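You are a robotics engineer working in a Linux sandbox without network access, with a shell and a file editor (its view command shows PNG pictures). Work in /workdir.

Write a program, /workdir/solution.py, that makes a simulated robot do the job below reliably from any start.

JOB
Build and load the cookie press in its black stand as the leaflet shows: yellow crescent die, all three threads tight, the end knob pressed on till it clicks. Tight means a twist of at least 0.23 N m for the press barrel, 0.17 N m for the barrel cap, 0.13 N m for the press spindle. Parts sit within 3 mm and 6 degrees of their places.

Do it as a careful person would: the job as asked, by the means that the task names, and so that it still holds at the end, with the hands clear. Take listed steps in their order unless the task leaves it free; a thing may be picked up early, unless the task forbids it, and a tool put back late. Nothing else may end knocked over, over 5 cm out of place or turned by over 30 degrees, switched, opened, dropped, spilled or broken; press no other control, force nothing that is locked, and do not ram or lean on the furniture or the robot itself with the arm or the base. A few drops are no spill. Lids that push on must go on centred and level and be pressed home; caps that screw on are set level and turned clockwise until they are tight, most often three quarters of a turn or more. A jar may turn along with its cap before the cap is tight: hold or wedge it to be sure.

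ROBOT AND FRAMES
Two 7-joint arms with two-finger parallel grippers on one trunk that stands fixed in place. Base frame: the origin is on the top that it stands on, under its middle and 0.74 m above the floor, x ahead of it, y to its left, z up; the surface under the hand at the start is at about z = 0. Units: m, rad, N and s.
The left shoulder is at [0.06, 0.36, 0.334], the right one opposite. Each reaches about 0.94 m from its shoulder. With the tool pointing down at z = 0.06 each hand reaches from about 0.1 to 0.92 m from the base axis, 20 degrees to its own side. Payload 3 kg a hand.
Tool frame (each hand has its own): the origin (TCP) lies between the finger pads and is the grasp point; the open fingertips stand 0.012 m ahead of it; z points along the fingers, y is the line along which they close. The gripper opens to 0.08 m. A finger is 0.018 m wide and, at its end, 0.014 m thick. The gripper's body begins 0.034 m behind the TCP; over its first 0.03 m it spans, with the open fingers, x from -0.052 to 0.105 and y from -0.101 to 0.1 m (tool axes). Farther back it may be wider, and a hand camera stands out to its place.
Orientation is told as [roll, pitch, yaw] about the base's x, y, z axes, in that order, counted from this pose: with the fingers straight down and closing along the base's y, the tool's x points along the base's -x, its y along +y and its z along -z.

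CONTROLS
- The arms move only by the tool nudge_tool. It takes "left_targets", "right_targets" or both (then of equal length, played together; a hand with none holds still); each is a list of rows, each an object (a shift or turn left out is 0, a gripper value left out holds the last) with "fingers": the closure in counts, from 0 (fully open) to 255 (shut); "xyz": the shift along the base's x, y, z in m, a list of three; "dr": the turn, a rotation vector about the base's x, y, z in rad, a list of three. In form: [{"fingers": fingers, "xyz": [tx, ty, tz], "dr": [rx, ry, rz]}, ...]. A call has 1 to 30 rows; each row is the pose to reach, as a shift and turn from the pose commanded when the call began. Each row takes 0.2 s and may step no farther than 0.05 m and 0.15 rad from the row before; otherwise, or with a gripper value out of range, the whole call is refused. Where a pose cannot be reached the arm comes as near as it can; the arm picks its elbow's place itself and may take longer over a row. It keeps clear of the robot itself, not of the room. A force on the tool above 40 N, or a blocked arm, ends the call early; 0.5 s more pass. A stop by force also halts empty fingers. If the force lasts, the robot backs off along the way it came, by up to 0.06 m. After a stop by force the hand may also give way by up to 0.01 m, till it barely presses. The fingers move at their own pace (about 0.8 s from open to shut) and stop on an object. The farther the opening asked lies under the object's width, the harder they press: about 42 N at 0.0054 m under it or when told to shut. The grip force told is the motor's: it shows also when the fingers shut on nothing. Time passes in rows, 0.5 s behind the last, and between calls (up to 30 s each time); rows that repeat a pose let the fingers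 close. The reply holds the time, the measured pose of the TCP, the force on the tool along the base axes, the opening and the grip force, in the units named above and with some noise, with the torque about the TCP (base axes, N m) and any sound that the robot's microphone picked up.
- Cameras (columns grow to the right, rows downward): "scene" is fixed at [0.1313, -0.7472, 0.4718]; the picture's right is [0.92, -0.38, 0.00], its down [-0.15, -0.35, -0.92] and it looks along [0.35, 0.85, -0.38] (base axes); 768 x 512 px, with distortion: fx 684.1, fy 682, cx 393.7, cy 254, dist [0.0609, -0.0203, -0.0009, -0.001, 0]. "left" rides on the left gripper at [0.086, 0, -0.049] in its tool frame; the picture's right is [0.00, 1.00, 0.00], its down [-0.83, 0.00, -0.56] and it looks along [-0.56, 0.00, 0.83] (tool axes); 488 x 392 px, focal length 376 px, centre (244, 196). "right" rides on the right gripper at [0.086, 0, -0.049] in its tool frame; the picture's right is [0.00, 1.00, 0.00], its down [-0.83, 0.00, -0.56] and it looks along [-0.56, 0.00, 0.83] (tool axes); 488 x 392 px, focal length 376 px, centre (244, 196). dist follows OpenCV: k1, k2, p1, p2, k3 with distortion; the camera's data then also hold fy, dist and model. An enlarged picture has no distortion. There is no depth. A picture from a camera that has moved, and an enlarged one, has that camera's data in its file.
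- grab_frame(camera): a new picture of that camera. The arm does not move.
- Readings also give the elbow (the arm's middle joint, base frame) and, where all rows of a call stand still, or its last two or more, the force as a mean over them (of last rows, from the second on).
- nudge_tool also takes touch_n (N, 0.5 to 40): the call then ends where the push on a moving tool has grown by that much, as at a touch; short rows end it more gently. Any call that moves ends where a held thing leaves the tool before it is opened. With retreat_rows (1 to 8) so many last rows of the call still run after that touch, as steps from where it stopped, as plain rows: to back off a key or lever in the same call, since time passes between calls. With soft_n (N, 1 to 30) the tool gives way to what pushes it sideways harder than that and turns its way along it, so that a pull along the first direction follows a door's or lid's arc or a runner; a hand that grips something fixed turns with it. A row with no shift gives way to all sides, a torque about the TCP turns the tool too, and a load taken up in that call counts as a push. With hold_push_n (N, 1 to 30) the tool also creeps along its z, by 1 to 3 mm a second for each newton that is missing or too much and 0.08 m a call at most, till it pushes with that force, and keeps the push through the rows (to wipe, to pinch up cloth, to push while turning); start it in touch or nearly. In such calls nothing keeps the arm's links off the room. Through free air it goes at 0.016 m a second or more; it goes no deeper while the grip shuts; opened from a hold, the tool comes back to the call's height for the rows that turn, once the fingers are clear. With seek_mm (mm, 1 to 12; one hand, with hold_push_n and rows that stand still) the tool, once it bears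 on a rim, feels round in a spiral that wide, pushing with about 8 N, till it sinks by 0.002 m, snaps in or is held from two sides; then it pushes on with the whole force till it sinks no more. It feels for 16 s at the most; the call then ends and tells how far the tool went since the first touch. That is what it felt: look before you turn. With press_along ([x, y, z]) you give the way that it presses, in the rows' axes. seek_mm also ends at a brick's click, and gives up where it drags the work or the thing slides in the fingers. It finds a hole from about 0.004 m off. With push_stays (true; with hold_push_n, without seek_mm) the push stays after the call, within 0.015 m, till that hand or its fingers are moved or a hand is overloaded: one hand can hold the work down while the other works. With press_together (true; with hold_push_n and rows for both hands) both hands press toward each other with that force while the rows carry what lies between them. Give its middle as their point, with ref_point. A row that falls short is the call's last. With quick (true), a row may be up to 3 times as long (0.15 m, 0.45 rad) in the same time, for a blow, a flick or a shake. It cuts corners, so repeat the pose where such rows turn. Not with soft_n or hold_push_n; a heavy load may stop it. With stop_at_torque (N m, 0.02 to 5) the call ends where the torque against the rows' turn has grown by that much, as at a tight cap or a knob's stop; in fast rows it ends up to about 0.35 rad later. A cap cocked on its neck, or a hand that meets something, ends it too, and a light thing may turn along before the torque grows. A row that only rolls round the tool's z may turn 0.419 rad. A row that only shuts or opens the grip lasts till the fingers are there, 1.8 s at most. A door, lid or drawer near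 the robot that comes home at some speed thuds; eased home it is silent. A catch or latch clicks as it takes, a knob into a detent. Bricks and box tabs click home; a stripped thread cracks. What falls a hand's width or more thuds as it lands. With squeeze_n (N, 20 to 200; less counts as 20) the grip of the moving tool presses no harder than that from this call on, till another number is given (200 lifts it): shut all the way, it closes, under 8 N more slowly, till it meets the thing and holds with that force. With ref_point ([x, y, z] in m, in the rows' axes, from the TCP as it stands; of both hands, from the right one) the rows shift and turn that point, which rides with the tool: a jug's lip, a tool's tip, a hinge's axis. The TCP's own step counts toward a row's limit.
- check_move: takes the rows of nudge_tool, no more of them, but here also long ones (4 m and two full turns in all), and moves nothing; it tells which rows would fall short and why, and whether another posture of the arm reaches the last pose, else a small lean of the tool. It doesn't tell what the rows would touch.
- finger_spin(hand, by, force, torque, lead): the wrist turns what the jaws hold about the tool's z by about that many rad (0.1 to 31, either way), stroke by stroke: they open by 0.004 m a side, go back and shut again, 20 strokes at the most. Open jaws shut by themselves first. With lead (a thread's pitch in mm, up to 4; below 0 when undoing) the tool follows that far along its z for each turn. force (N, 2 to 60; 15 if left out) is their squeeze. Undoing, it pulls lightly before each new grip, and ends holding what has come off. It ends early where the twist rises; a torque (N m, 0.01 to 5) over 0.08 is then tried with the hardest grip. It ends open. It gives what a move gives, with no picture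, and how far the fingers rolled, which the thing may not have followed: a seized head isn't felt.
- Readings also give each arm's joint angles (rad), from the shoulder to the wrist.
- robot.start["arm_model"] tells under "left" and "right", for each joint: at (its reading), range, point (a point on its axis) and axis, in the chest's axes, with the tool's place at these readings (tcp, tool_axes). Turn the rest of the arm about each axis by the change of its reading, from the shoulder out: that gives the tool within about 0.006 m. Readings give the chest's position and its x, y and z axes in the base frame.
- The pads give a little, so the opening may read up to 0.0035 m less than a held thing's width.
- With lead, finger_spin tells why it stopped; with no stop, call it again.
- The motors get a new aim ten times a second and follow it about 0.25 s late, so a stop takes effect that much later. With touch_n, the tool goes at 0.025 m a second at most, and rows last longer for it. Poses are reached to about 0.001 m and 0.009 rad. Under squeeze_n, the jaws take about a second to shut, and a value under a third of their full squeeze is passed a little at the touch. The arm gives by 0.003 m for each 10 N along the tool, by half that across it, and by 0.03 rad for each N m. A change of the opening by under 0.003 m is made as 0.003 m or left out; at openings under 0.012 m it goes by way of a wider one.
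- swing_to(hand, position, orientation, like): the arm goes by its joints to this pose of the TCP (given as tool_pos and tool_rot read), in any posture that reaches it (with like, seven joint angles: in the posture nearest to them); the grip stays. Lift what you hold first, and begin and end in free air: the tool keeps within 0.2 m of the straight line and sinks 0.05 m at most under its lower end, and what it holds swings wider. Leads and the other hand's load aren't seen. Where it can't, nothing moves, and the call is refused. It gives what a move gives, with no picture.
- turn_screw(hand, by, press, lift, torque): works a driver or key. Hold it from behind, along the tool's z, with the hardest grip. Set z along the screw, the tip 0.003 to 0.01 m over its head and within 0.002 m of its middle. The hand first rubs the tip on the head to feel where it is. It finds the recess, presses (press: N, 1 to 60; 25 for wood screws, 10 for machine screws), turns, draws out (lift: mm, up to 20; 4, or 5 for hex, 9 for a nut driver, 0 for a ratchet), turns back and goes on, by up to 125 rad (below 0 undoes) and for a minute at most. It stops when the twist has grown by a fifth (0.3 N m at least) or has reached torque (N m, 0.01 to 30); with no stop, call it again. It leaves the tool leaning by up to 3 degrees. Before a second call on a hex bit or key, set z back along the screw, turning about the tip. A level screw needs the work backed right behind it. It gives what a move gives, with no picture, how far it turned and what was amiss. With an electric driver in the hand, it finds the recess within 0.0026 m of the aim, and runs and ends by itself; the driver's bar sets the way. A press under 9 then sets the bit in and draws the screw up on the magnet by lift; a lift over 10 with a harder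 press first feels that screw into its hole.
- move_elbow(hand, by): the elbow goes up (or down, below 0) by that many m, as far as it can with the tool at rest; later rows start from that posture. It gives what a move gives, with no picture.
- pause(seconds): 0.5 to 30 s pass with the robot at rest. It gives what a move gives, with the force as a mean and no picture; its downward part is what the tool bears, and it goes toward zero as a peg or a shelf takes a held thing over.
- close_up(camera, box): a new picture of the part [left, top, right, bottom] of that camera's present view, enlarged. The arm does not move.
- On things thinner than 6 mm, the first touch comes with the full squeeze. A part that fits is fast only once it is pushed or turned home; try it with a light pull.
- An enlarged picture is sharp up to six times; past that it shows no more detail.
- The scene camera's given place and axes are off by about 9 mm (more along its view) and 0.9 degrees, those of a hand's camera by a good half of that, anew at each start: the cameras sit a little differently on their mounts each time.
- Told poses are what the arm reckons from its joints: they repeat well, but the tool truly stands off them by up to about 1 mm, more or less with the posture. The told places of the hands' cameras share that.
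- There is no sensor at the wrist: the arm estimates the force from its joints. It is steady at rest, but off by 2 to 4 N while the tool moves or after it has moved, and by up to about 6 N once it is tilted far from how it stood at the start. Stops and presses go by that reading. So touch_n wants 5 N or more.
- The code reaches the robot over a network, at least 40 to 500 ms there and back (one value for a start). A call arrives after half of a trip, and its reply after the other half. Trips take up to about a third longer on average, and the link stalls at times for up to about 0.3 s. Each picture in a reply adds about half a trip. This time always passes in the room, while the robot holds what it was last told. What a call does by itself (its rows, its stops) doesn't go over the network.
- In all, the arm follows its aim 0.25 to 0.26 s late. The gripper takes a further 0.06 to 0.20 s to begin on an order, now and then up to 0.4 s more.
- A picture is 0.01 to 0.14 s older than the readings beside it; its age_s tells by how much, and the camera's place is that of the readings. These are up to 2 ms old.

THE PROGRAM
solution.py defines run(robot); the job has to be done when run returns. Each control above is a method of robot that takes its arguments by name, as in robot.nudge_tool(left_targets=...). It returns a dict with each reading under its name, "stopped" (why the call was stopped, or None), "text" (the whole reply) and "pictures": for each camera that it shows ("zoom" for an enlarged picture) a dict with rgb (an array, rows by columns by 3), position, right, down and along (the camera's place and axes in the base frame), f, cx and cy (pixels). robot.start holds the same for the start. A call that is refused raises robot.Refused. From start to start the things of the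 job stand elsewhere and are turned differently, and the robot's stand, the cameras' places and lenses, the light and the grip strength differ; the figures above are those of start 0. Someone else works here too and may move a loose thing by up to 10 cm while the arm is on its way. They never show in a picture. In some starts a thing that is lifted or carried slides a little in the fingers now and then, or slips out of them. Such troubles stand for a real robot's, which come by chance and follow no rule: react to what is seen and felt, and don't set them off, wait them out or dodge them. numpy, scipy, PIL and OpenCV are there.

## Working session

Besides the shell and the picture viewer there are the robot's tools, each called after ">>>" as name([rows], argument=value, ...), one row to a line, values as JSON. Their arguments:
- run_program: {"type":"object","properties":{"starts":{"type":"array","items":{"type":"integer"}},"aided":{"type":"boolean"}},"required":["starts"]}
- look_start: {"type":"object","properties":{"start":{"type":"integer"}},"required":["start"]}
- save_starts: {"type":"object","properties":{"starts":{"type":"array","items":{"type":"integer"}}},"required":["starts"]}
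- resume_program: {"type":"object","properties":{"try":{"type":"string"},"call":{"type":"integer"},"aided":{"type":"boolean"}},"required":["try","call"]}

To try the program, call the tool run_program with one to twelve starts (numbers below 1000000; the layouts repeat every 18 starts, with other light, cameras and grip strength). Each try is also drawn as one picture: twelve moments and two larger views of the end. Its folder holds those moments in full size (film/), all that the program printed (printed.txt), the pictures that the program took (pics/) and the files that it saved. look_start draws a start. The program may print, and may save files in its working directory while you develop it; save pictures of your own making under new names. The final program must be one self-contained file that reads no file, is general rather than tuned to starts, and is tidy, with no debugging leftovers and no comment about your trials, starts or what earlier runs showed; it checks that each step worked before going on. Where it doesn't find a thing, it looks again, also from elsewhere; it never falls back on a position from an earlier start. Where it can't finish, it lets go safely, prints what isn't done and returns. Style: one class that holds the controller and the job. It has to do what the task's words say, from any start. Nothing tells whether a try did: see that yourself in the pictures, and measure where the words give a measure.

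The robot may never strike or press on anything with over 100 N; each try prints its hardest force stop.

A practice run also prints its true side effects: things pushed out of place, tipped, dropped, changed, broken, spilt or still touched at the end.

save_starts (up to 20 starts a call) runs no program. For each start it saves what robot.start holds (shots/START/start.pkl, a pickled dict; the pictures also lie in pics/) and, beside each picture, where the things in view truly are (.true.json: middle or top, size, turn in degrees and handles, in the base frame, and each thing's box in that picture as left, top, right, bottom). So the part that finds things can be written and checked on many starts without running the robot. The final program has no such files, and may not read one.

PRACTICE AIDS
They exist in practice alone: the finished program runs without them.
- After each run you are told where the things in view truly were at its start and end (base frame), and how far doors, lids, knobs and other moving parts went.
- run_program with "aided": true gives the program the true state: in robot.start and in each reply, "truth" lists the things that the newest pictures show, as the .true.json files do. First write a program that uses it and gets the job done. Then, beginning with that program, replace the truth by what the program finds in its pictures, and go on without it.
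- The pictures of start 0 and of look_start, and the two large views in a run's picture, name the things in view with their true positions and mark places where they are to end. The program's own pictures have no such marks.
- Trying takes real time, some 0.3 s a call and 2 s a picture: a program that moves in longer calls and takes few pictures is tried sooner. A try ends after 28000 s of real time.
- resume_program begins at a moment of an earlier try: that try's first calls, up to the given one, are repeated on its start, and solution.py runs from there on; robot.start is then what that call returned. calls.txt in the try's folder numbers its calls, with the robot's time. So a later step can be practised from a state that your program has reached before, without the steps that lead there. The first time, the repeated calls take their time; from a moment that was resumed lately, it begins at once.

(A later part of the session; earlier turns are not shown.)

```bash
cd /workdir; wc -l dev/src/* solution.py; cat dev/build.sh; cat dev/src/00_head.py dev/src/05_const.py dev/src/10_geom.py
```

```text
    24 dev/src/00_head.py
    56 dev/src/05_const.py
   205 dev/src/10_geom.py
   225 dev/src/20_motion.py
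    83 dev/src/30_vision.py
    73 dev/src/35_fit.py
   158 dev/src/40_map.py
    89 dev/src/50_look.py
   187 dev/src/60_grasp.py
   122 dev/src/70_job.py
  1285 solution.py
  2507 total
cd /workdir; cat dev/src/*.py $@ > solution.py; python3 -c "import ast;ast.parse(open('solution.py').read())"
"""Builds and loads the cookie press in its stand.

The hand cameras are calibrated on the screws of the stand and map the table. Each part is
then found by fitting its shape to the edges in the pictures, stood upright if need be, taken
from above and set on the press by touch. Poses are 4x4 matrices in the base frame.
"""
import functools
import itertools

import cv2
import numpy as np
from scipy import ndimage
from scipy.optimize import least_squares
from scipy.spatial.transform import Rotation

SIDE = {'left': 1, 'right': -1}
DOWN = np.diag([-1., 1., -1., 1.])  # the tool with its fingers straight down
LENS = np.array([.086, 0, -.049])  # the hand camera in the tool frame
LENS_LEAN = .598  # the angle between the fingers and that camera's line of sight
EYE = np.array([[0, -np.cos(LENS_LEAN), -np.sin(LENS_LEAN), 0], [1, 0, 0, 0],
                [0, -np.sin(LENS_LEAN), np.cos(LENS_LEAN), 0], [0, 0, 0, 1]])  # its axes
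VIEW, FOCAL = np.array([488, 392]), 376  # its picture's size and focal length in pixels
FULL_OPENING = .08
SCREWS = np.array([(x, y, .0075) for x in (.035, -.035) for y in (.035, -.035)])  # on the stand

# A part's frame lies in the middle of its underside, with z up as it sits in the press.
# solid, holes: its prisms, each (bottom, top, half width, sides); 0 sides mean round, a box has two half widths.
# tilts: the ways in which it may rest. grips: where on its axis to take it, and its width there; best first.
# slant: how far off its axis the fingers may point when it goes into the press.
# entry, rest, seat: its height as it meets the press, when it has gone in, and when it is home.
# A part without a rest goes in farther than the fingers can follow, and is let go over the rim.
PARTS = {
    'ring': dict(solid=[(.0007, .0198, .0277, 6)], holes=[(0, .0033, .0168, 0), (.0033, .02, .0243, 0)],
                 colour='red', tilts=(0, .35, 1.57, 2.8, 3.14), grips=[(.014, .0555), (.01, .0555)],
                 slant=.3, entry=.012, rest=.006, seat=.006),
    'die': dict(solid=[(0, .004, .022, 0)], holes=[], reversible=True,
                colour='yellow', tilts=(0, .35), grips=[(.0025, .044)],
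                slant=.3, entry=.026, seat=.009),
    'barrel': dict(solid=[(0, .094, .023, 0), (.017, .0267, .0262, 0)], holes=[(0, .094, .0215, 0)], clear=True,
                   colour='pale', tilts=(0, 1.63, 3.14), grips=[(.073, .046), (.06, .046), (.047, .046), (.006, .046)],
                   slant=0, entry=.026, rest=.0195, seat=.013, twist=.55),
    'dough': dict(solid=[(.001, .051, .017, 0)], holes=[], reversible=True, soft=True,
                  colour='yellow', tilts=(0, .3, 1.57), grips=[(.037, .0345), (.029, .0345)],
                  slant=.3, entry=.108, seat=.013),
    'piston': dict(solid=[(.001, .011, .019, 0), (.011, .039, .0075, 0)], holes=[],
                   colour='pale', tilts=(0, .35, 1.95), grips=[(.032, .0145)],
                   slant=.3, entry=.108, seat=.065),
    'cap': dict(solid=[(.0005, .0155, .028, 0), (.0155, .03, .011, 0)], holes=[(0, .012, .0235, 0), (.012, .03, .0063, 0)],
                colour='red', tilts=(0, .35, 1.57, 2.5, 3.14), grips=[(.011, .056), (.007, .056)],
                slant=0, entry=.107, rest=.103, seat=.096, twist=.42),
    'spindle': dict(solid=[(0, .076, .005, 0), (.076, .085, .0112, 0), (.085, .099, .006, 6), (.099, .1085, .004, 0)], holes=[],
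                    colour='steel', tilts=(0, 1.5), grips=[(.078, .0225)],
                    slant=1.6, entry=.126, rest=.114, seat=.105, twist=.3),
    'handle': dict(solid=[(.0005, .014, (.0445, .006), 4), (.0005, .014, .0142, 0)], holes=[(0, .014, .0063, 6)], reversible=True,
                   colour='black', tilts=(0, .45, 1.57), grips=[(.007, .028)],
                   slant=.3, entry=.215, rest=.191, seat=.191),
    'knob': dict(solid=[(0, .013, .01, 0), (.005, .016, .008, 0)], holes=[(0, .002, .0043, 0)],
                 colour='red', tilts=(0, .5, 1.57, 3.14), grips=[(.009, .02), (.011, .02), (.005, .02)],
                 slant=1.1, entry=.215, rest=.2065, seat=.2055),
}
COLOURS = ['red', 'yellow', 'black', 'pale', 'steel']
TRUNK = [(0, 1.2, .05, 0), (0, .1, (.07, .09), 4)]
ARM_BASE = [(0, .36, .07, 0)]
STAND = [(0, .0075, (.042, .042), 4), (0, .012, .035, 0)]
HOLDER = [(0, .03, .013, 0)]  # the wooden one that the spindle stands in
BOARD = .008  # its thickness
LEAFLET = [(0, .31, (.004, .214), 4)]  # its face, from the middle of its foot up the slope
LEAFLET_PROP = [(0, .2, (.05, .2), 4)]  # the room behind it
LEAFLET_LEAN = .524
CELL, LEVEL = .002, .004  # the table's map: the width of its cells and the step between its levels
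GRID_CORNER, GRID = np.array([-.06, -.7, 0]), (390, 800)
TOPS = np.r_[BOARD:.05:.004, .05:.2:.012]  # the heights that the map tells apart for clutter
SURVEY = {  # where the cameras go to see the table: x, y, z and their lean
    'right': [(.36, -.4, .58, 0), (.24, -.32, .52, 0), (.18, -.24, .5, .5),
              (.36, -.16, .58, 0), (.24, -.08, .52, 0), (.28, 0, .6, .45)],
    'left': [(.36, .56, .58, 0), (.28, .48, .6, .45), (.24, .4, .52, 0),
             (.36, .32, .58, 0), (.18, .24, .5, .5), (.24, .16, .52, 0)],
}
PARKED = np.array([.1, -.3, -1, 2, -.3, 1.2, -.8])  # an arm's joints when it is out of the way
PLAY = .014  # how much wider than a part the fingers open


def frame(place=(0, 0, 0), turn=(0, 0, 0)):
    """The pose at a place, turned by a rotation vector."""
    pose = np.eye(4)
    pose[:3, :3] = cv2.Rodrigues(np.array(turn, float))[0]
    pose[:3, 3] = place
    return pose


def rise(height):
    return frame((0, 0, height))


def spin(angle):
    return frame(turn=(0, 0, angle))


def pitch(angle):
    return frame(turn=(0, angle, 0))


def placed(pose, points):
    """Points of a pose's own frame (or of a stack of poses) in the frame outside it."""
    return points @ pose[..., :3, :3].swapaxes(-1, -2) + pose[..., None, :3, 3]


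def turn_between(start, goal):
    return Rotation.from_matrix(goal[..., :3, :3] @ start[..., :3, :3].swapaxes(-1, -2)).as_rotvec()


def joint_distance(out, beyond):
    """The signed distance from a prism of what lies so far out from its sides and beyond its ends."""
    return np.where((out > 0) & (beyond > 0), np.hypot(out, beyond), np.maximum(out, beyond))


def prism_distance(prism, points):
    """The signed distance of points from a prism, given in the prism's own frame."""
    bottom, top, across, sides = prism
    x, y = np.abs(points[..., 0]), np.abs(points[..., 1])
    if sides == 4:
        out = np.maximum(x - across[0], y - across[1])
    elif sides == 6:
        out = np.maximum(x, x / 2 + y * .866) - across
    else:
        out = np.hypot(x, y) - across
    return joint_distance(out, np.maximum(bottom - points[..., 2], points[..., 2] - top))


def distance(prisms, pose, points):
    """The signed distance of points from a body of prisms at a pose."""
    inside = (points - pose[:3, 3]) @ pose[:3, :3]
    return np.min([prism_distance(prism, inside) for prism in prisms], axis=0)


def finger_corners(opening):
    """The corners of the two fingers in the tool frame."""
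    return np.array([[(x, side * (opening / 2 + y), z) for x in (-.009, .009)
                      for z, thick in ((.012, .014), (0, .016), (-.012, .022), (-.024, .027))
                      for y in (0, thick)] for side in (-1, 1)])


def hand_balls(opening):
    """Balls (x, y, z, radius) in the tool frame that cover the hand and its camera."""
    fingers = np.pad(finger_corners(opening).reshape(-1, 3), ((0, 0), (0, 1)))
    palm = [(x, y, -.042, .011) for x in (-.014, .014) for y in np.linspace(-.095, .095, 9)]
    body = [(0, y, z, .03) for y in np.linspace(-.078, .078, 5) for z in (-.064, -.085)]
    rest = [(-.04, 0, -.064, .025), (.05, 0, -.078, .018), (.085, 0, -.067, .029),
            (0, 0, -.145, .068), (0, 0, -.207, .065)]
    return np.concatenate([fingers, palm, body, rest])


def view_pose(target, away, lean, yaw):
    """The tool pose whose camera looks at a target from so far away, leaning off the vertical."""
    tool = spin(yaw) @ pitch(LENS_LEAN - lean) @ DOWN
    sight = np.array([np.sin(lean) * np.cos(yaw), np.sin(lean) * np.sin(yaw), -np.cos(lean)])
    return frame(target - away * sight - tool[:3, :3] @ LENS) @ tool


def prism_edges(prism, eye, spacing):
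    """Points along the edges of a prism, and their directions. A round one has its outline from an eye."""
    bottom, top, across, sides = prism
    if sides == 4:
        corners = np.array([(1, 1), (-1, 1), (-1, -1), (1, -1)]) * across
    else:
        count = sides or int(2 * np.pi * across / spacing) + 4
        angles = (np.arange(count) + .5) * 2 * np.pi / count
        corners = np.c_[np.cos(angles), np.sin(angles)] * across / np.cos(np.pi / count)
    uprights = corners
    if not sides:
        angles = np.arctan2(eye[1], eye[0]) + np.arccos(across / max(np.hypot(*eye[:2]), across)) * np.array([-1, 1])
        uprights = np.c_[np.cos(angles), np.sin(angles)] * across
    starts = np.concatenate([np.c_[corners, np.full(len(corners), z)] for z in (bottom, top)]
                            + [np.c_[uprights, np.full(len(uprights), bottom)]])
    rim = np.c_[np.roll(corners, -1, 0) - corners, np.zeros(len(corners))]
    runs = np.concatenate([rim, rim, np.tile([0, 0, top - bottom], (len(uprights), 1))])
    lengths = np.linalg.norm(runs, axis=1)
    counts = np.maximum(np.int32(lengths / spacing), 1)
    edge = np.repeat(np.arange(len(runs)), counts)
    along = (np.arange(len(edge)) - (np.cumsum(counts) - counts)[edge] + .5) / counts[edge]
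    return starts[edge] + runs[edge] * along[:, None], (runs / lengths[:, None])[edge]


def visible_edges(shape, eye, spacing):
    """The points and directions of a shape's edges that an eye sees, all in the shape's frame."""
    edges = ([prism_edges(prism, eye, spacing) for prism in shape['solid']]
             + [prism_edges(hole, eye, spacing * min(hole[2] / .012, 1)) for hole in shape['holes']])
    points, directions = (np.concatenate(column) for column in zip(*edges))
    sight = (eye - points) / np.linalg.norm(eye - points, axis=1, keepdims=True)
    rays = points + sight * (.0004 * np.arange(14) ** 2)[:, None, None]
    depth = depth_in(shape, rays)
    seen = ((depth.min(0) > -.0001) | shape.get('clear', False)) & (np.abs(depth[0]) < .0001)
    return points[seen], directions[seen]


def height_of(shape):
    return max(prism[1] for prism in shape['solid'])


def corners_of(prisms, spacing=.006):
    """Points on the edges of a body's prisms."""
    return np.concatenate([prism_edges(prism, np.array([1., 0, 0]), spacing)[0] for prism in prisms])


def depth_in(shape, points):
    """The signed distance of points from a shape with its holes, in the shape's frame."""
    return np.max([distance(shape['solid'], np.eye(4), points)]
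                  + [-prism_distance(hole, points) for hole in shape['holes']], axis=0)


@functools.cache
def templates(name):
    """The ways in which a part may rest: poses over the origin, and the map's entries that speak for each.

    An entry is a layer of the map, a level and a shift in cells. There are three sets for each pose:
    the edges, the part's own colour, and the surroundings, which should not have that colour.
    """
    shape = PARTS[name]
    corners = corners_of(shape['solid'])
    spacing = len(corners) * .006 / 110
    cloud = np.random.default_rng(0).uniform(corners.min(0), corners.max(0), (4000, 3))
    inner = cloud[depth_in(dict(shape, holes=[]) if name == 'barrel' else shape, cloud) < -.0006][:30]
    colour = 4 + COLOURS.index(shape['colour'])
    found = []
    for tilt in shape['tilts']:
        tipped = frame(turn=(tilt, 0, 0)) @ rise(-height_of(shape) / 2)
        tipped = rise(-placed(tipped, corners)[:, 2].min()) @ tipped
        points, directions = visible_edges(shape, (np.array([0, 0, 3]) - tipped[:3, 3]) @ tipped[:3, :3], spacing)
        points, directions = placed(tipped, points), directions @ tipped[:3, :3].T
        points, directions = (column[np.abs(directions[:, 2]) < .8] for column in (points, directions))
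        normals = np.cross(directions, (0, 0, 1))
        beside = np.r_[points + .006 * normals, points - .006 * normals]
        plumb = beside + np.arange(-.11, .11, .003)[:, None, None] * (0, 0, 1)
        outer = beside[distance(shape['solid'], tipped, plumb).min(0) > .003]
        alike = np.sin(tilt) < .1 and not shape['solid'][0][3]
        for yaw in np.linspace(0, 2 * np.pi, 1 if alike else int(800 * np.abs(points[:, :2]).max()) + 4, endpoint=False):
            layers = np.round((np.arctan2(normals[:, 1], normals[:, 0]) + yaw) * 4 / np.pi) % 4
            sets = []
            for layer, places in ((layers, points), (colour, placed(tipped, inner)), (-1, outer[::len(outer) // 24 + 1])):
                cells = np.round(placed(spin(yaw), places)[:, (2, 0, 1)] / (LEVEL, CELL, CELL))
                sets.append(np.int32(np.c_[np.broadcast_to(layer, len(cells)), cells]))
            found.append((spin(yaw) @ tipped, sets))
    return found


def middle_of(name, pose):
    return placed(pose, np.array([[0, 0, height_of(PARTS[name]) / 2]]))[0]


def underside_of(name, pose):
    return placed(pose, corners_of(PARTS[name]['solid']))[:, 2].min()


def tilt_of(pose):
    return np.arccos(np.clip(pose[..., 2, 2], -1, 1))


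def reversed_pose(name, pose):
    """A part's pose, turned end for end about its middle."""
    return pose @ rise(height_of(PARTS[name])) @ frame(turn=(np.pi, 0, 0))


def other_rests(name, pose):
    """A pose, and the unlike ways in which a part might rest in the same place."""
    poses = [pose, reversed_pose(name, pose)]
    for rest, _ in templates(name):
        if all(rest[:3, 2] @ other[:3, 2] < .85 for other in poses):
            poses.append(frame((*middle_of(name, pose)[:2], max(underside_of(name, pose), 0))) @ rest)
    return poses


def part_balls(name, grip):
    """Balls in the tool frame on the edges of a part that is held at a pose."""
    return np.pad(placed(grip, corners_of(PARTS[name]['solid'], .015)), ((0, 0), (0, 1)))


def yaw_of(pose):
    return np.arctan2(pose[1, 0], pose[0, 0])


def centred(name, grip):
    """A part's pose in the tool once the fingers have closed on it: its axis lies midway between them."""
    axis = grip[:3, 2] * (1, 0, 1)
    grip = frame(turn=np.cross(grip[:3, 2], axis / np.linalg.norm(axis))) @ grip
    return frame((0, -grip[1, 3], 0)) @ grip
```

```bash
cd /workdir; cat dev/src/20_motion.py dev/src/50_look.py
```

```text
class CookiePress:
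    """The controller of both arms, and the job."""

    def __init__(self, robot):
        self.robot = robot
        self.now = robot.start
        self.chest = np.array(robot.start['chest position'])
        self.arm = {hand: {key: np.array(value, float) for key, value in model.items()}
                    for hand, model in robot.start['arm_model'].items()}
        self.mount = {hand: np.eye(4) for hand in SIDE}  # corrections of the cameras' told poses
        self.fixtures = [(TRUNK, np.eye(4))] + [(ARM_BASE, frame((*arm['point'][0, :2], 0)))
                                                for arm in self.arm.values()]
        self.wall = max(self.tool(hand)[0, 3] for hand in SIDE) + .08  # no hand goes farther ahead
        self.stand = None
        self.leaflets = []  # the poses of their feet
        self.clutter = None  # for each cell of the map and each height, how far off the nearest clutter is
        self.spots = []  # free, level places
        self.where = {}  # the pose of each part that stands somewhere
        self.done = []  # the parts that are home
        self.held = None  # the hand that holds a part, the part's name and its pose in the tool
        self.width = None  # that of the held part between the fingers
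        self.fastened = False  # whether the part in work was felt to tighten or heard to click
        self.failed = []  # the grasps at it that went wrong
        self.surveys = 0

    # Readings and plain moves

    def call(self, control, **arguments):
        self.now = getattr(self.robot, control)(**arguments)
        return self.now

    def joints(self, hand):
        return np.array(self.now[hand + '_joint angles'])

    def tool(self, hand):
        turn = Rotation.from_euler('xyz', self.now[hand + '_tool_rot']).as_rotvec()
        return frame(self.now[hand + '_tool_pos'], turn) @ DOWN

    def glide(self, hand, goal, step=.015, **options):
        """Moves the tool straight to a pose. Returns why it was stopped, if it was."""
        start = self.tool(hand)
        shift, turn = goal[:3, 3] - start[:3, 3], turn_between(start, goal)
        count = int(np.clip(max(np.linalg.norm(shift) / step, np.linalg.norm(turn) / .1) + 1, 1, 30))
        rows = [{'xyz': list(shift * part), 'dr': list(turn * part)}
                for part in np.arange(1, count + 1) / count]
        return self.call('nudge_tool', **{hand + '_targets': rows}, **options)['stopped']

    def settle(self, hand, goal):
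        """Moves the tool through free air to a pose, and takes up what it falls short by."""
        for _ in range(3):
            tool = self.tool(hand)
            if np.linalg.norm(goal[:3, 3] - tool[:3, 3]) < .0003 and np.linalg.norm(turn_between(tool, goal)) < .004:
                break
            stopped = self.glide(hand, goal)
            if stopped:
                raise RuntimeError(f'the {hand} hand was stopped: {stopped}')

    def open_to(self, hand, opening, **options):
        counts = int(round(255 * (1 - np.clip(opening / FULL_OPENING, 0, 1))))
        self.call('nudge_tool', **{hand + '_targets': [{'fingers': counts}] * 3}, **options)

    # Kinematics and free space

    def forward(self, hand, joints):
        """The tool's poses, and the points and axes of the joints, for rows of joint angles."""
        arm = self.arm[hand]
        link = np.tile(frame(self.chest), (len(joints), 1, 1))
        points, axes = [], []
        for angles, point, axis in zip((joints - arm['at']).T, arm['point'], arm['axis']):
            points.append(placed(link, point[None])[:, 0])
            axes.append(link[:, :3, :3] @ axis)
            link[:, :3, :3] = link[:, :3, :3] @ Rotation.from_rotvec(np.outer(angles, axis)).as_matrix()
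            link[:, :3, 3] = points[-1] - link[:, :3, :3] @ point
        tool = frame(arm['tcp'], Rotation.from_matrix(arm['tool_axes'].T).as_rotvec())
        return link @ tool, np.stack(points, 1), np.stack(axes, 1)

    def inverse(self, hand, goals, joints, ease=.3):
        """Joint angles for tool poses, from first guesses, and a cost: inf where out of reach."""
        low, high = self.arm[hand]['range'].T
        for left in range(40, -1, -1):
            tools, points, axes = self.forward(hand, joints)
            miss = np.c_[goals[:, :3, 3] - tools[:, :3, 3], .3 * turn_between(tools, goals)]
            rates = np.concatenate([np.cross(axes, tools[:, None, :3, 3] - points), .3 * axes], 2)
            grade = rates.swapaxes(1, 2) @ rates
            outward = (2 * joints - low - high) / (high - low)
            drift = -ease * (outward ** 7 + outward * [0, 0, .5, 0, .3, 0, 0]) * (left > 8)
            wanted = miss - np.einsum('nji,nj->ni', rates, drift)
            step = drift + (rates @ np.linalg.solve(grade + 3e-4 * np.eye(6), wanted[..., None]))[..., 0]
            step /= np.maximum(1, np.abs(step).max(1, keepdims=True) / .4)
            joints = np.clip(joints + step, low + .04, high - .04)
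        slack = np.minimum(joints - low, high - joints)
        stiffest = np.sqrt(np.abs(np.linalg.eigvalsh(grade)[:, 0]))
        cost = (np.maximum(0, 1 - slack / .45).sum(1) * 3 + np.maximum(0, 1 - stiffest / .07) * 6
                + .4 * np.abs(joints[:, 2]) + .3 * np.abs(joints[:, 4]))
        return joints, np.where(np.linalg.norm(miss, axis=1) < .001, cost, np.inf)

    def gap(self, points, without=()):
        """How far points are from the nearest thing, leaving out the parts named."""
        bodies = self.fixtures + [(PARTS[name]['solid'], pose) for name, pose in self.where.items()
                                  if name not in without]
        gaps = [distance(prisms, pose, points) for prisms, pose in bodies]
        gaps += [points[..., 2], self.wall - points[..., 0]]
        if self.clutter is None:  # nothing is known of the table yet, so keep well above it
            gaps.append(points[..., 2] - np.clip(points[..., 0] - .18, .12, .28))
        else:
            cells = np.clip(np.int32((points - GRID_CORNER)[..., :2] / CELL + .5), 0, np.array(GRID) - 1)
            gaps.append(joint_distance(self.clutter[cells[..., 0], cells[..., 1]], points[..., 2:] - TOPS).min(-1))
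        return np.min(gaps, axis=0)

    def balls(self, hand):
        """The balls that cover a hand as it is now, with what it holds."""
        balls = hand_balls(self.now[hand + '_opening'])
        if self.held and self.held[0] == hand:
            balls = np.r_[balls, part_balls(*self.held[1:])]
        return balls

    def hand_gap(self, tools, balls, without=()):
        return (self.gap(placed(tools, balls[:, :3]), without) - balls[:, 3]).min(-1)

    def arm_line(self, hand, joints):
        """Points along an arm: three across its shoulder, then the forearm from the elbow on, and the palm."""
        tools, points, axes = self.forward(hand, joints)
        shoulder = points[:, 1:2] + np.linspace(-.07, .07, 3)[:, None] * axes[:, 1:2]
        forearm = points[:, 3:4] + np.linspace(0, 1, 5)[:, None] * (points[:, 4:5] - points[:, 3:4])
        return np.concatenate([shoulder, forearm, placed(tools, np.array([[0, 0, -.07]]))], 1)

    def arm_gap(self, hand, joints, parked=True):
        """How much room the forearm has to spare from the nearest thing, and the arm from the other arm."""
        other, = set(SIDE) - {hand}
        ours = self.arm_line(hand, joints)[:, 3:]
        theirs = self.arm_line(other, (PARKED if parked else self.joints(other))[None])
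        apart = np.linalg.norm(ours[:, :, None] - theirs, axis=-1) - np.repeat([.2, .24], [3, 6])
        return np.minimum((self.gap(ours[:, :-1]) - [.085, .09, .09, .085, .07]).min(1), apart.min((1, 2)))

    def postures(self, hand, goals):
        """The best free posture for each tool pose, and its cost: inf where there is none."""
        goals, now = np.array(goals), self.joints(hand)
        arm = self.arm[hand]
        seeds = np.tile([now] + [[0, .2, elbow, 2, 0, 1, roll] for elbow, roll in
                                 ((0, -2.4), (0, .8), (.9, -.8), (-.9, -.8))], (len(goals), 1, 1))
        wrists = placed(goals, np.array([[0, 0, -.2]]))[:, 0] - arm['point'][0]
        seeds[:, 1:, 0] = (np.arctan2(wrists[:, 1], wrists[:, 0]) * arm['axis'][0, 2])[:, None]
        joints, cost = self.inverse(hand, np.repeat(goals, 5, 0), seeds.reshape(-1, 7))
        cost += np.abs(joints - now) @ [.4, .4, .3, .3, .3, .3, .15]
        cost[self.arm_gap(hand, joints) < .01] = np.inf
        best = cost.reshape(-1, 5).argmin(1) + 5 * np.arange(len(goals))
        return joints[best], cost[best]

    def route(self, hand, goal):
        """Postures between which the joints can go straight, from now to a goal; None if blocked."""
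        ends, balls = np.array([self.joints(hand), goal]), self.balls(hand)
        tools = self.forward(hand, ends)[0]
        nodes = [ends]
        for height in (.04, .09, .16, .26):
            raised, cost = self.inverse(hand, rise(height) @ tools, ends, ease=0)
            nodes.append(raised[np.isfinite(cost)])
        over = [frame((.33, y * SIDE[hand], .38)) @ spin(yaw) @ DOWN for y in (0, .3) for yaw in (-1, 1)]
        high, cost = self.postures(hand, over)
        nodes = np.concatenate(nodes + [high[np.isfinite(cost)]])
        margin = min(.012, .8 * self.hand_gap(tools, balls).min())
        known = {}

        def free(a, b):
            if (a, b) not in known:
                path = np.linspace(nodes[a], nodes[b], int(np.abs(nodes[b] - nodes[a]).max() / .025) + 4)
                known[a, b] = (self.hand_gap(self.forward(hand, path)[0], balls).min() >= margin
                               and self.arm_gap(hand, path[2:], parked=False).min() > 0)
            return known[a, b]

        ways = [(0, *via, 1) for count in range(4)
                for via in itertools.permutations(range(2, len(nodes)), count)]
        ways.sort(key=lambda way: np.linalg.norm(np.diff(nodes[list(way)], axis=0), axis=1).sum() + .5 * len(way))
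        for way in ways:
            if all(free(a, b) for a, b in zip(way, way[1:])):
                return nodes[list(way[1:])]
        return None

    def swing(self, hand, joints):
        """Goes straight in the joints to a posture, in as many hops as keep the tool near a line."""
        path = np.linspace(self.joints(hand), joints, 11)
        tools = self.forward(hand, path)[0]
        places = tools[:, :3, 3]
        strays = np.linalg.norm(places - np.linspace(places[0], places[-1], 11), axis=1).max()
        if strays > .15 or min(places[0, 2], places[-1, 2]) - places[:, 2].min() > .03:
            self.swing(hand, path[5])
            return self.swing(hand, joints)
        angles = Rotation.from_matrix((tools[-1] @ DOWN)[:3, :3]).as_euler('xyz')
        stopped = self.call('swing_to', hand=hand, position=list(places[-1]), orientation=list(angles),
                            like=list(joints))['stopped']
        if stopped:
            raise RuntimeError(f'the {hand} arm was stopped on its way: {stopped}')

    def travel(self, hand, joints):
        """Takes an arm through free air to a posture. Tells whether there was a way."""
        way = self.route(hand, joints)
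        if way is None:
            return False
        try:
            for posture in way:
                self.swing(hand, posture)
        except self.robot.Refused:
            return False
        return True

    def park(self, hand):
        """Takes an arm up and out to its own side, unless it is there."""
        if np.abs(self.joints(hand) - PARKED).max() > .25 and not self.travel(hand, PARKED):
            raise RuntimeError(f'the {hand} arm finds no way aside')

    def reach(self, goals, extra=0, hands=tuple(SIDE)):
        """Takes a hand to the cheapest tool pose that it can get to. Returns the hand and the pose's index, or None."""
        choices = []
        for hand in hands:
            free = np.flatnonzero(self.hand_gap(np.array(goals), self.balls(hand)) > .006)
            if len(free):
                joints, cost = self.postures(hand, np.array(goals)[free])
                choices += zip(cost + np.broadcast_to(extra, len(goals))[free], itertools.repeat(hand), free, joints)
        for cost, hand, index, joints in sorted(choices, key=lambda choice: choice[0])[:8]:
            if np.isfinite(cost):
                self.park(*set(SIDE) - {hand})
                if self.travel(hand, joints):
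                    return hand, index
        return None

    # Looking for things

    def survey(self):
        """Pictures of the whole table from above; each survey takes them from other places."""
        shift = np.array([(0, 0, 0), (.05, .04, -.02), (.02, -.04, .02)][self.surveys % 3])
        self.surveys += 1
        return [self.picture(hand) for hand, places in SURVEY.items() for *place, lean in places
                if self.reach([view_pose(place + shift, 0, lean, 0)], hands=[hand])]

    def calibrate(self, hand, stand, survey):
        """Looks at the stand from all round to learn how a camera sits. Returns the stand's pose or None."""
        views = [view for view in survey if view['hand'] == hand]
        for away, lean, yaws in ((.42, .3, (0,)), (.26, .55, (0,)), (.28, 0, (0,)), (.27, .45, (1.4, 1)),
                                 (.27, .45, (-1.4, -1)), (.3, .15, (2.6, -2.6)), (.38, 0, (1.2, -1.2))):
            if self.reach([view_pose(stand, away, lean, yaw) for yaw in yaws], hands=[hand]):
                views.append(self.picture(hand, stand, .14))
        return self.fit_mount(hand, views, stand)

    def set_up(self):
        """Finds the stand, calibrates the cameras and maps the table."""
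        for hand in SIDE:
            tool = self.tool(hand)
            self.glide(hand, rise(max(.4 - tool[2, 3], 0)) @ tool, step=.04)
        for _ in range(3):
            views = self.survey()
            stand = self.find_stand(views)
            poses = [self.calibrate(hand, stand, views) for hand in SIDE]
            if all(pose is not None for pose in poses):
                break
        else:
            raise RuntimeError('the stand was not found')
        self.stand = frame((poses[0] + poses[1])[:3, 3] / 2) @ spin((yaw_of(poses[0]) + yaw_of(poses[1])) / 2)
        self.fixtures.append((STAND, self.stand))
        self.leaflets = self.find_leaflets(views)
        for foot in self.leaflets:
            self.fixtures += [(LEAFLET, foot @ pitch(LEAFLET_LEAN)), (LEAFLET_PROP, foot @ frame((.17, 0, 0)))]
            self.wall = max(self.wall, foot[0, 3] + .19)
        self.map_table(views)
        spindle = self.where.get('spindle')
        if spindle is not None and tilt_of(spindle) < .2:
            self.fixtures.append((HOLDER, frame((*spindle[:2, 3], BOARD))))

    def look_at(self, name, count):
        """Enlarged pictures of the place where a part is thought to be, each from another side."""
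        target = middle_of(name, self.where[name])
        size = 2 * np.abs(corners_of(PARTS[name]['solid']) - (0, 0, height_of(PARTS[name]) / 2)).max() + .05
        leans, yaws = np.reshape(np.meshgrid((.15, .5, .8), np.arange(12) * np.pi / 6), (2, -1))
        goals = np.array([view_pose(target, .24, lean, yaw) for lean, yaw in zip(leans, yaws)])
        sights = (placed(goals, LENS[None])[:, 0] - target) / .24
        lines = target + sights[:, None] * np.arange(.035, .2, .005)[:, None]
        cost = 3 * np.abs(leans - .55) + 8 * (self.gap(lines, [name, *self.done]).min(1) < .005)
        views = []
        for _ in range(count):
            choice = self.reach(goals, cost)
            if choice:
                views.append(self.picture(choice[0], target, size))
                cost = cost + 30 * np.maximum(sights @ sights[choice[1]] - .7, 0)
        return views

    def on_press(self, name):
        return np.hypot(*(middle_of(name, self.where[name]) - self.stand[:3, 3])[:2]) < .03

    def study(self, name):
        """Looks closely where a part is thought to be and notes its pose. Tells whether it is there."""
        shape, pose = PARTS[name], self.where[name]
        views = self.look_at(name, 2 if self.on_press(name) else 3)
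        poses = [pose @ spin(yaw) for yaw in (-.5, -.25, .25)] + other_rests(name, pose)
        if self.on_press(name):
            poses += [rise(height - pose[2, 3]) @ pose for height in np.linspace(shape['seat'], shape['entry'], 4)]
        pose = self.best_fit(name, poses, views) if len(views) > 1 else None
        if pose is None:
            del self.where[name]
            return False
        if tilt_of(pose) < .08 and not self.on_press(name):  # it stands on level ground
            pose = frame(middle_of(name, pose)) @ spin(yaw_of(pose)) @ rise(-height_of(shape) / 2)
        self.where[name] = pose
        return True

    def find(self, name):
        """Makes sure where a part is: where it was last, else anywhere on the table, else on the press."""
        for _ in range(3):
            if name in self.where and self.study(name):
                return
            self.map_table(self.survey())
            if name in self.where and self.study(name):
                return
            self.where[name] = self.seats(name)[0]
        raise RuntimeError(f'the {name} was not found')
```

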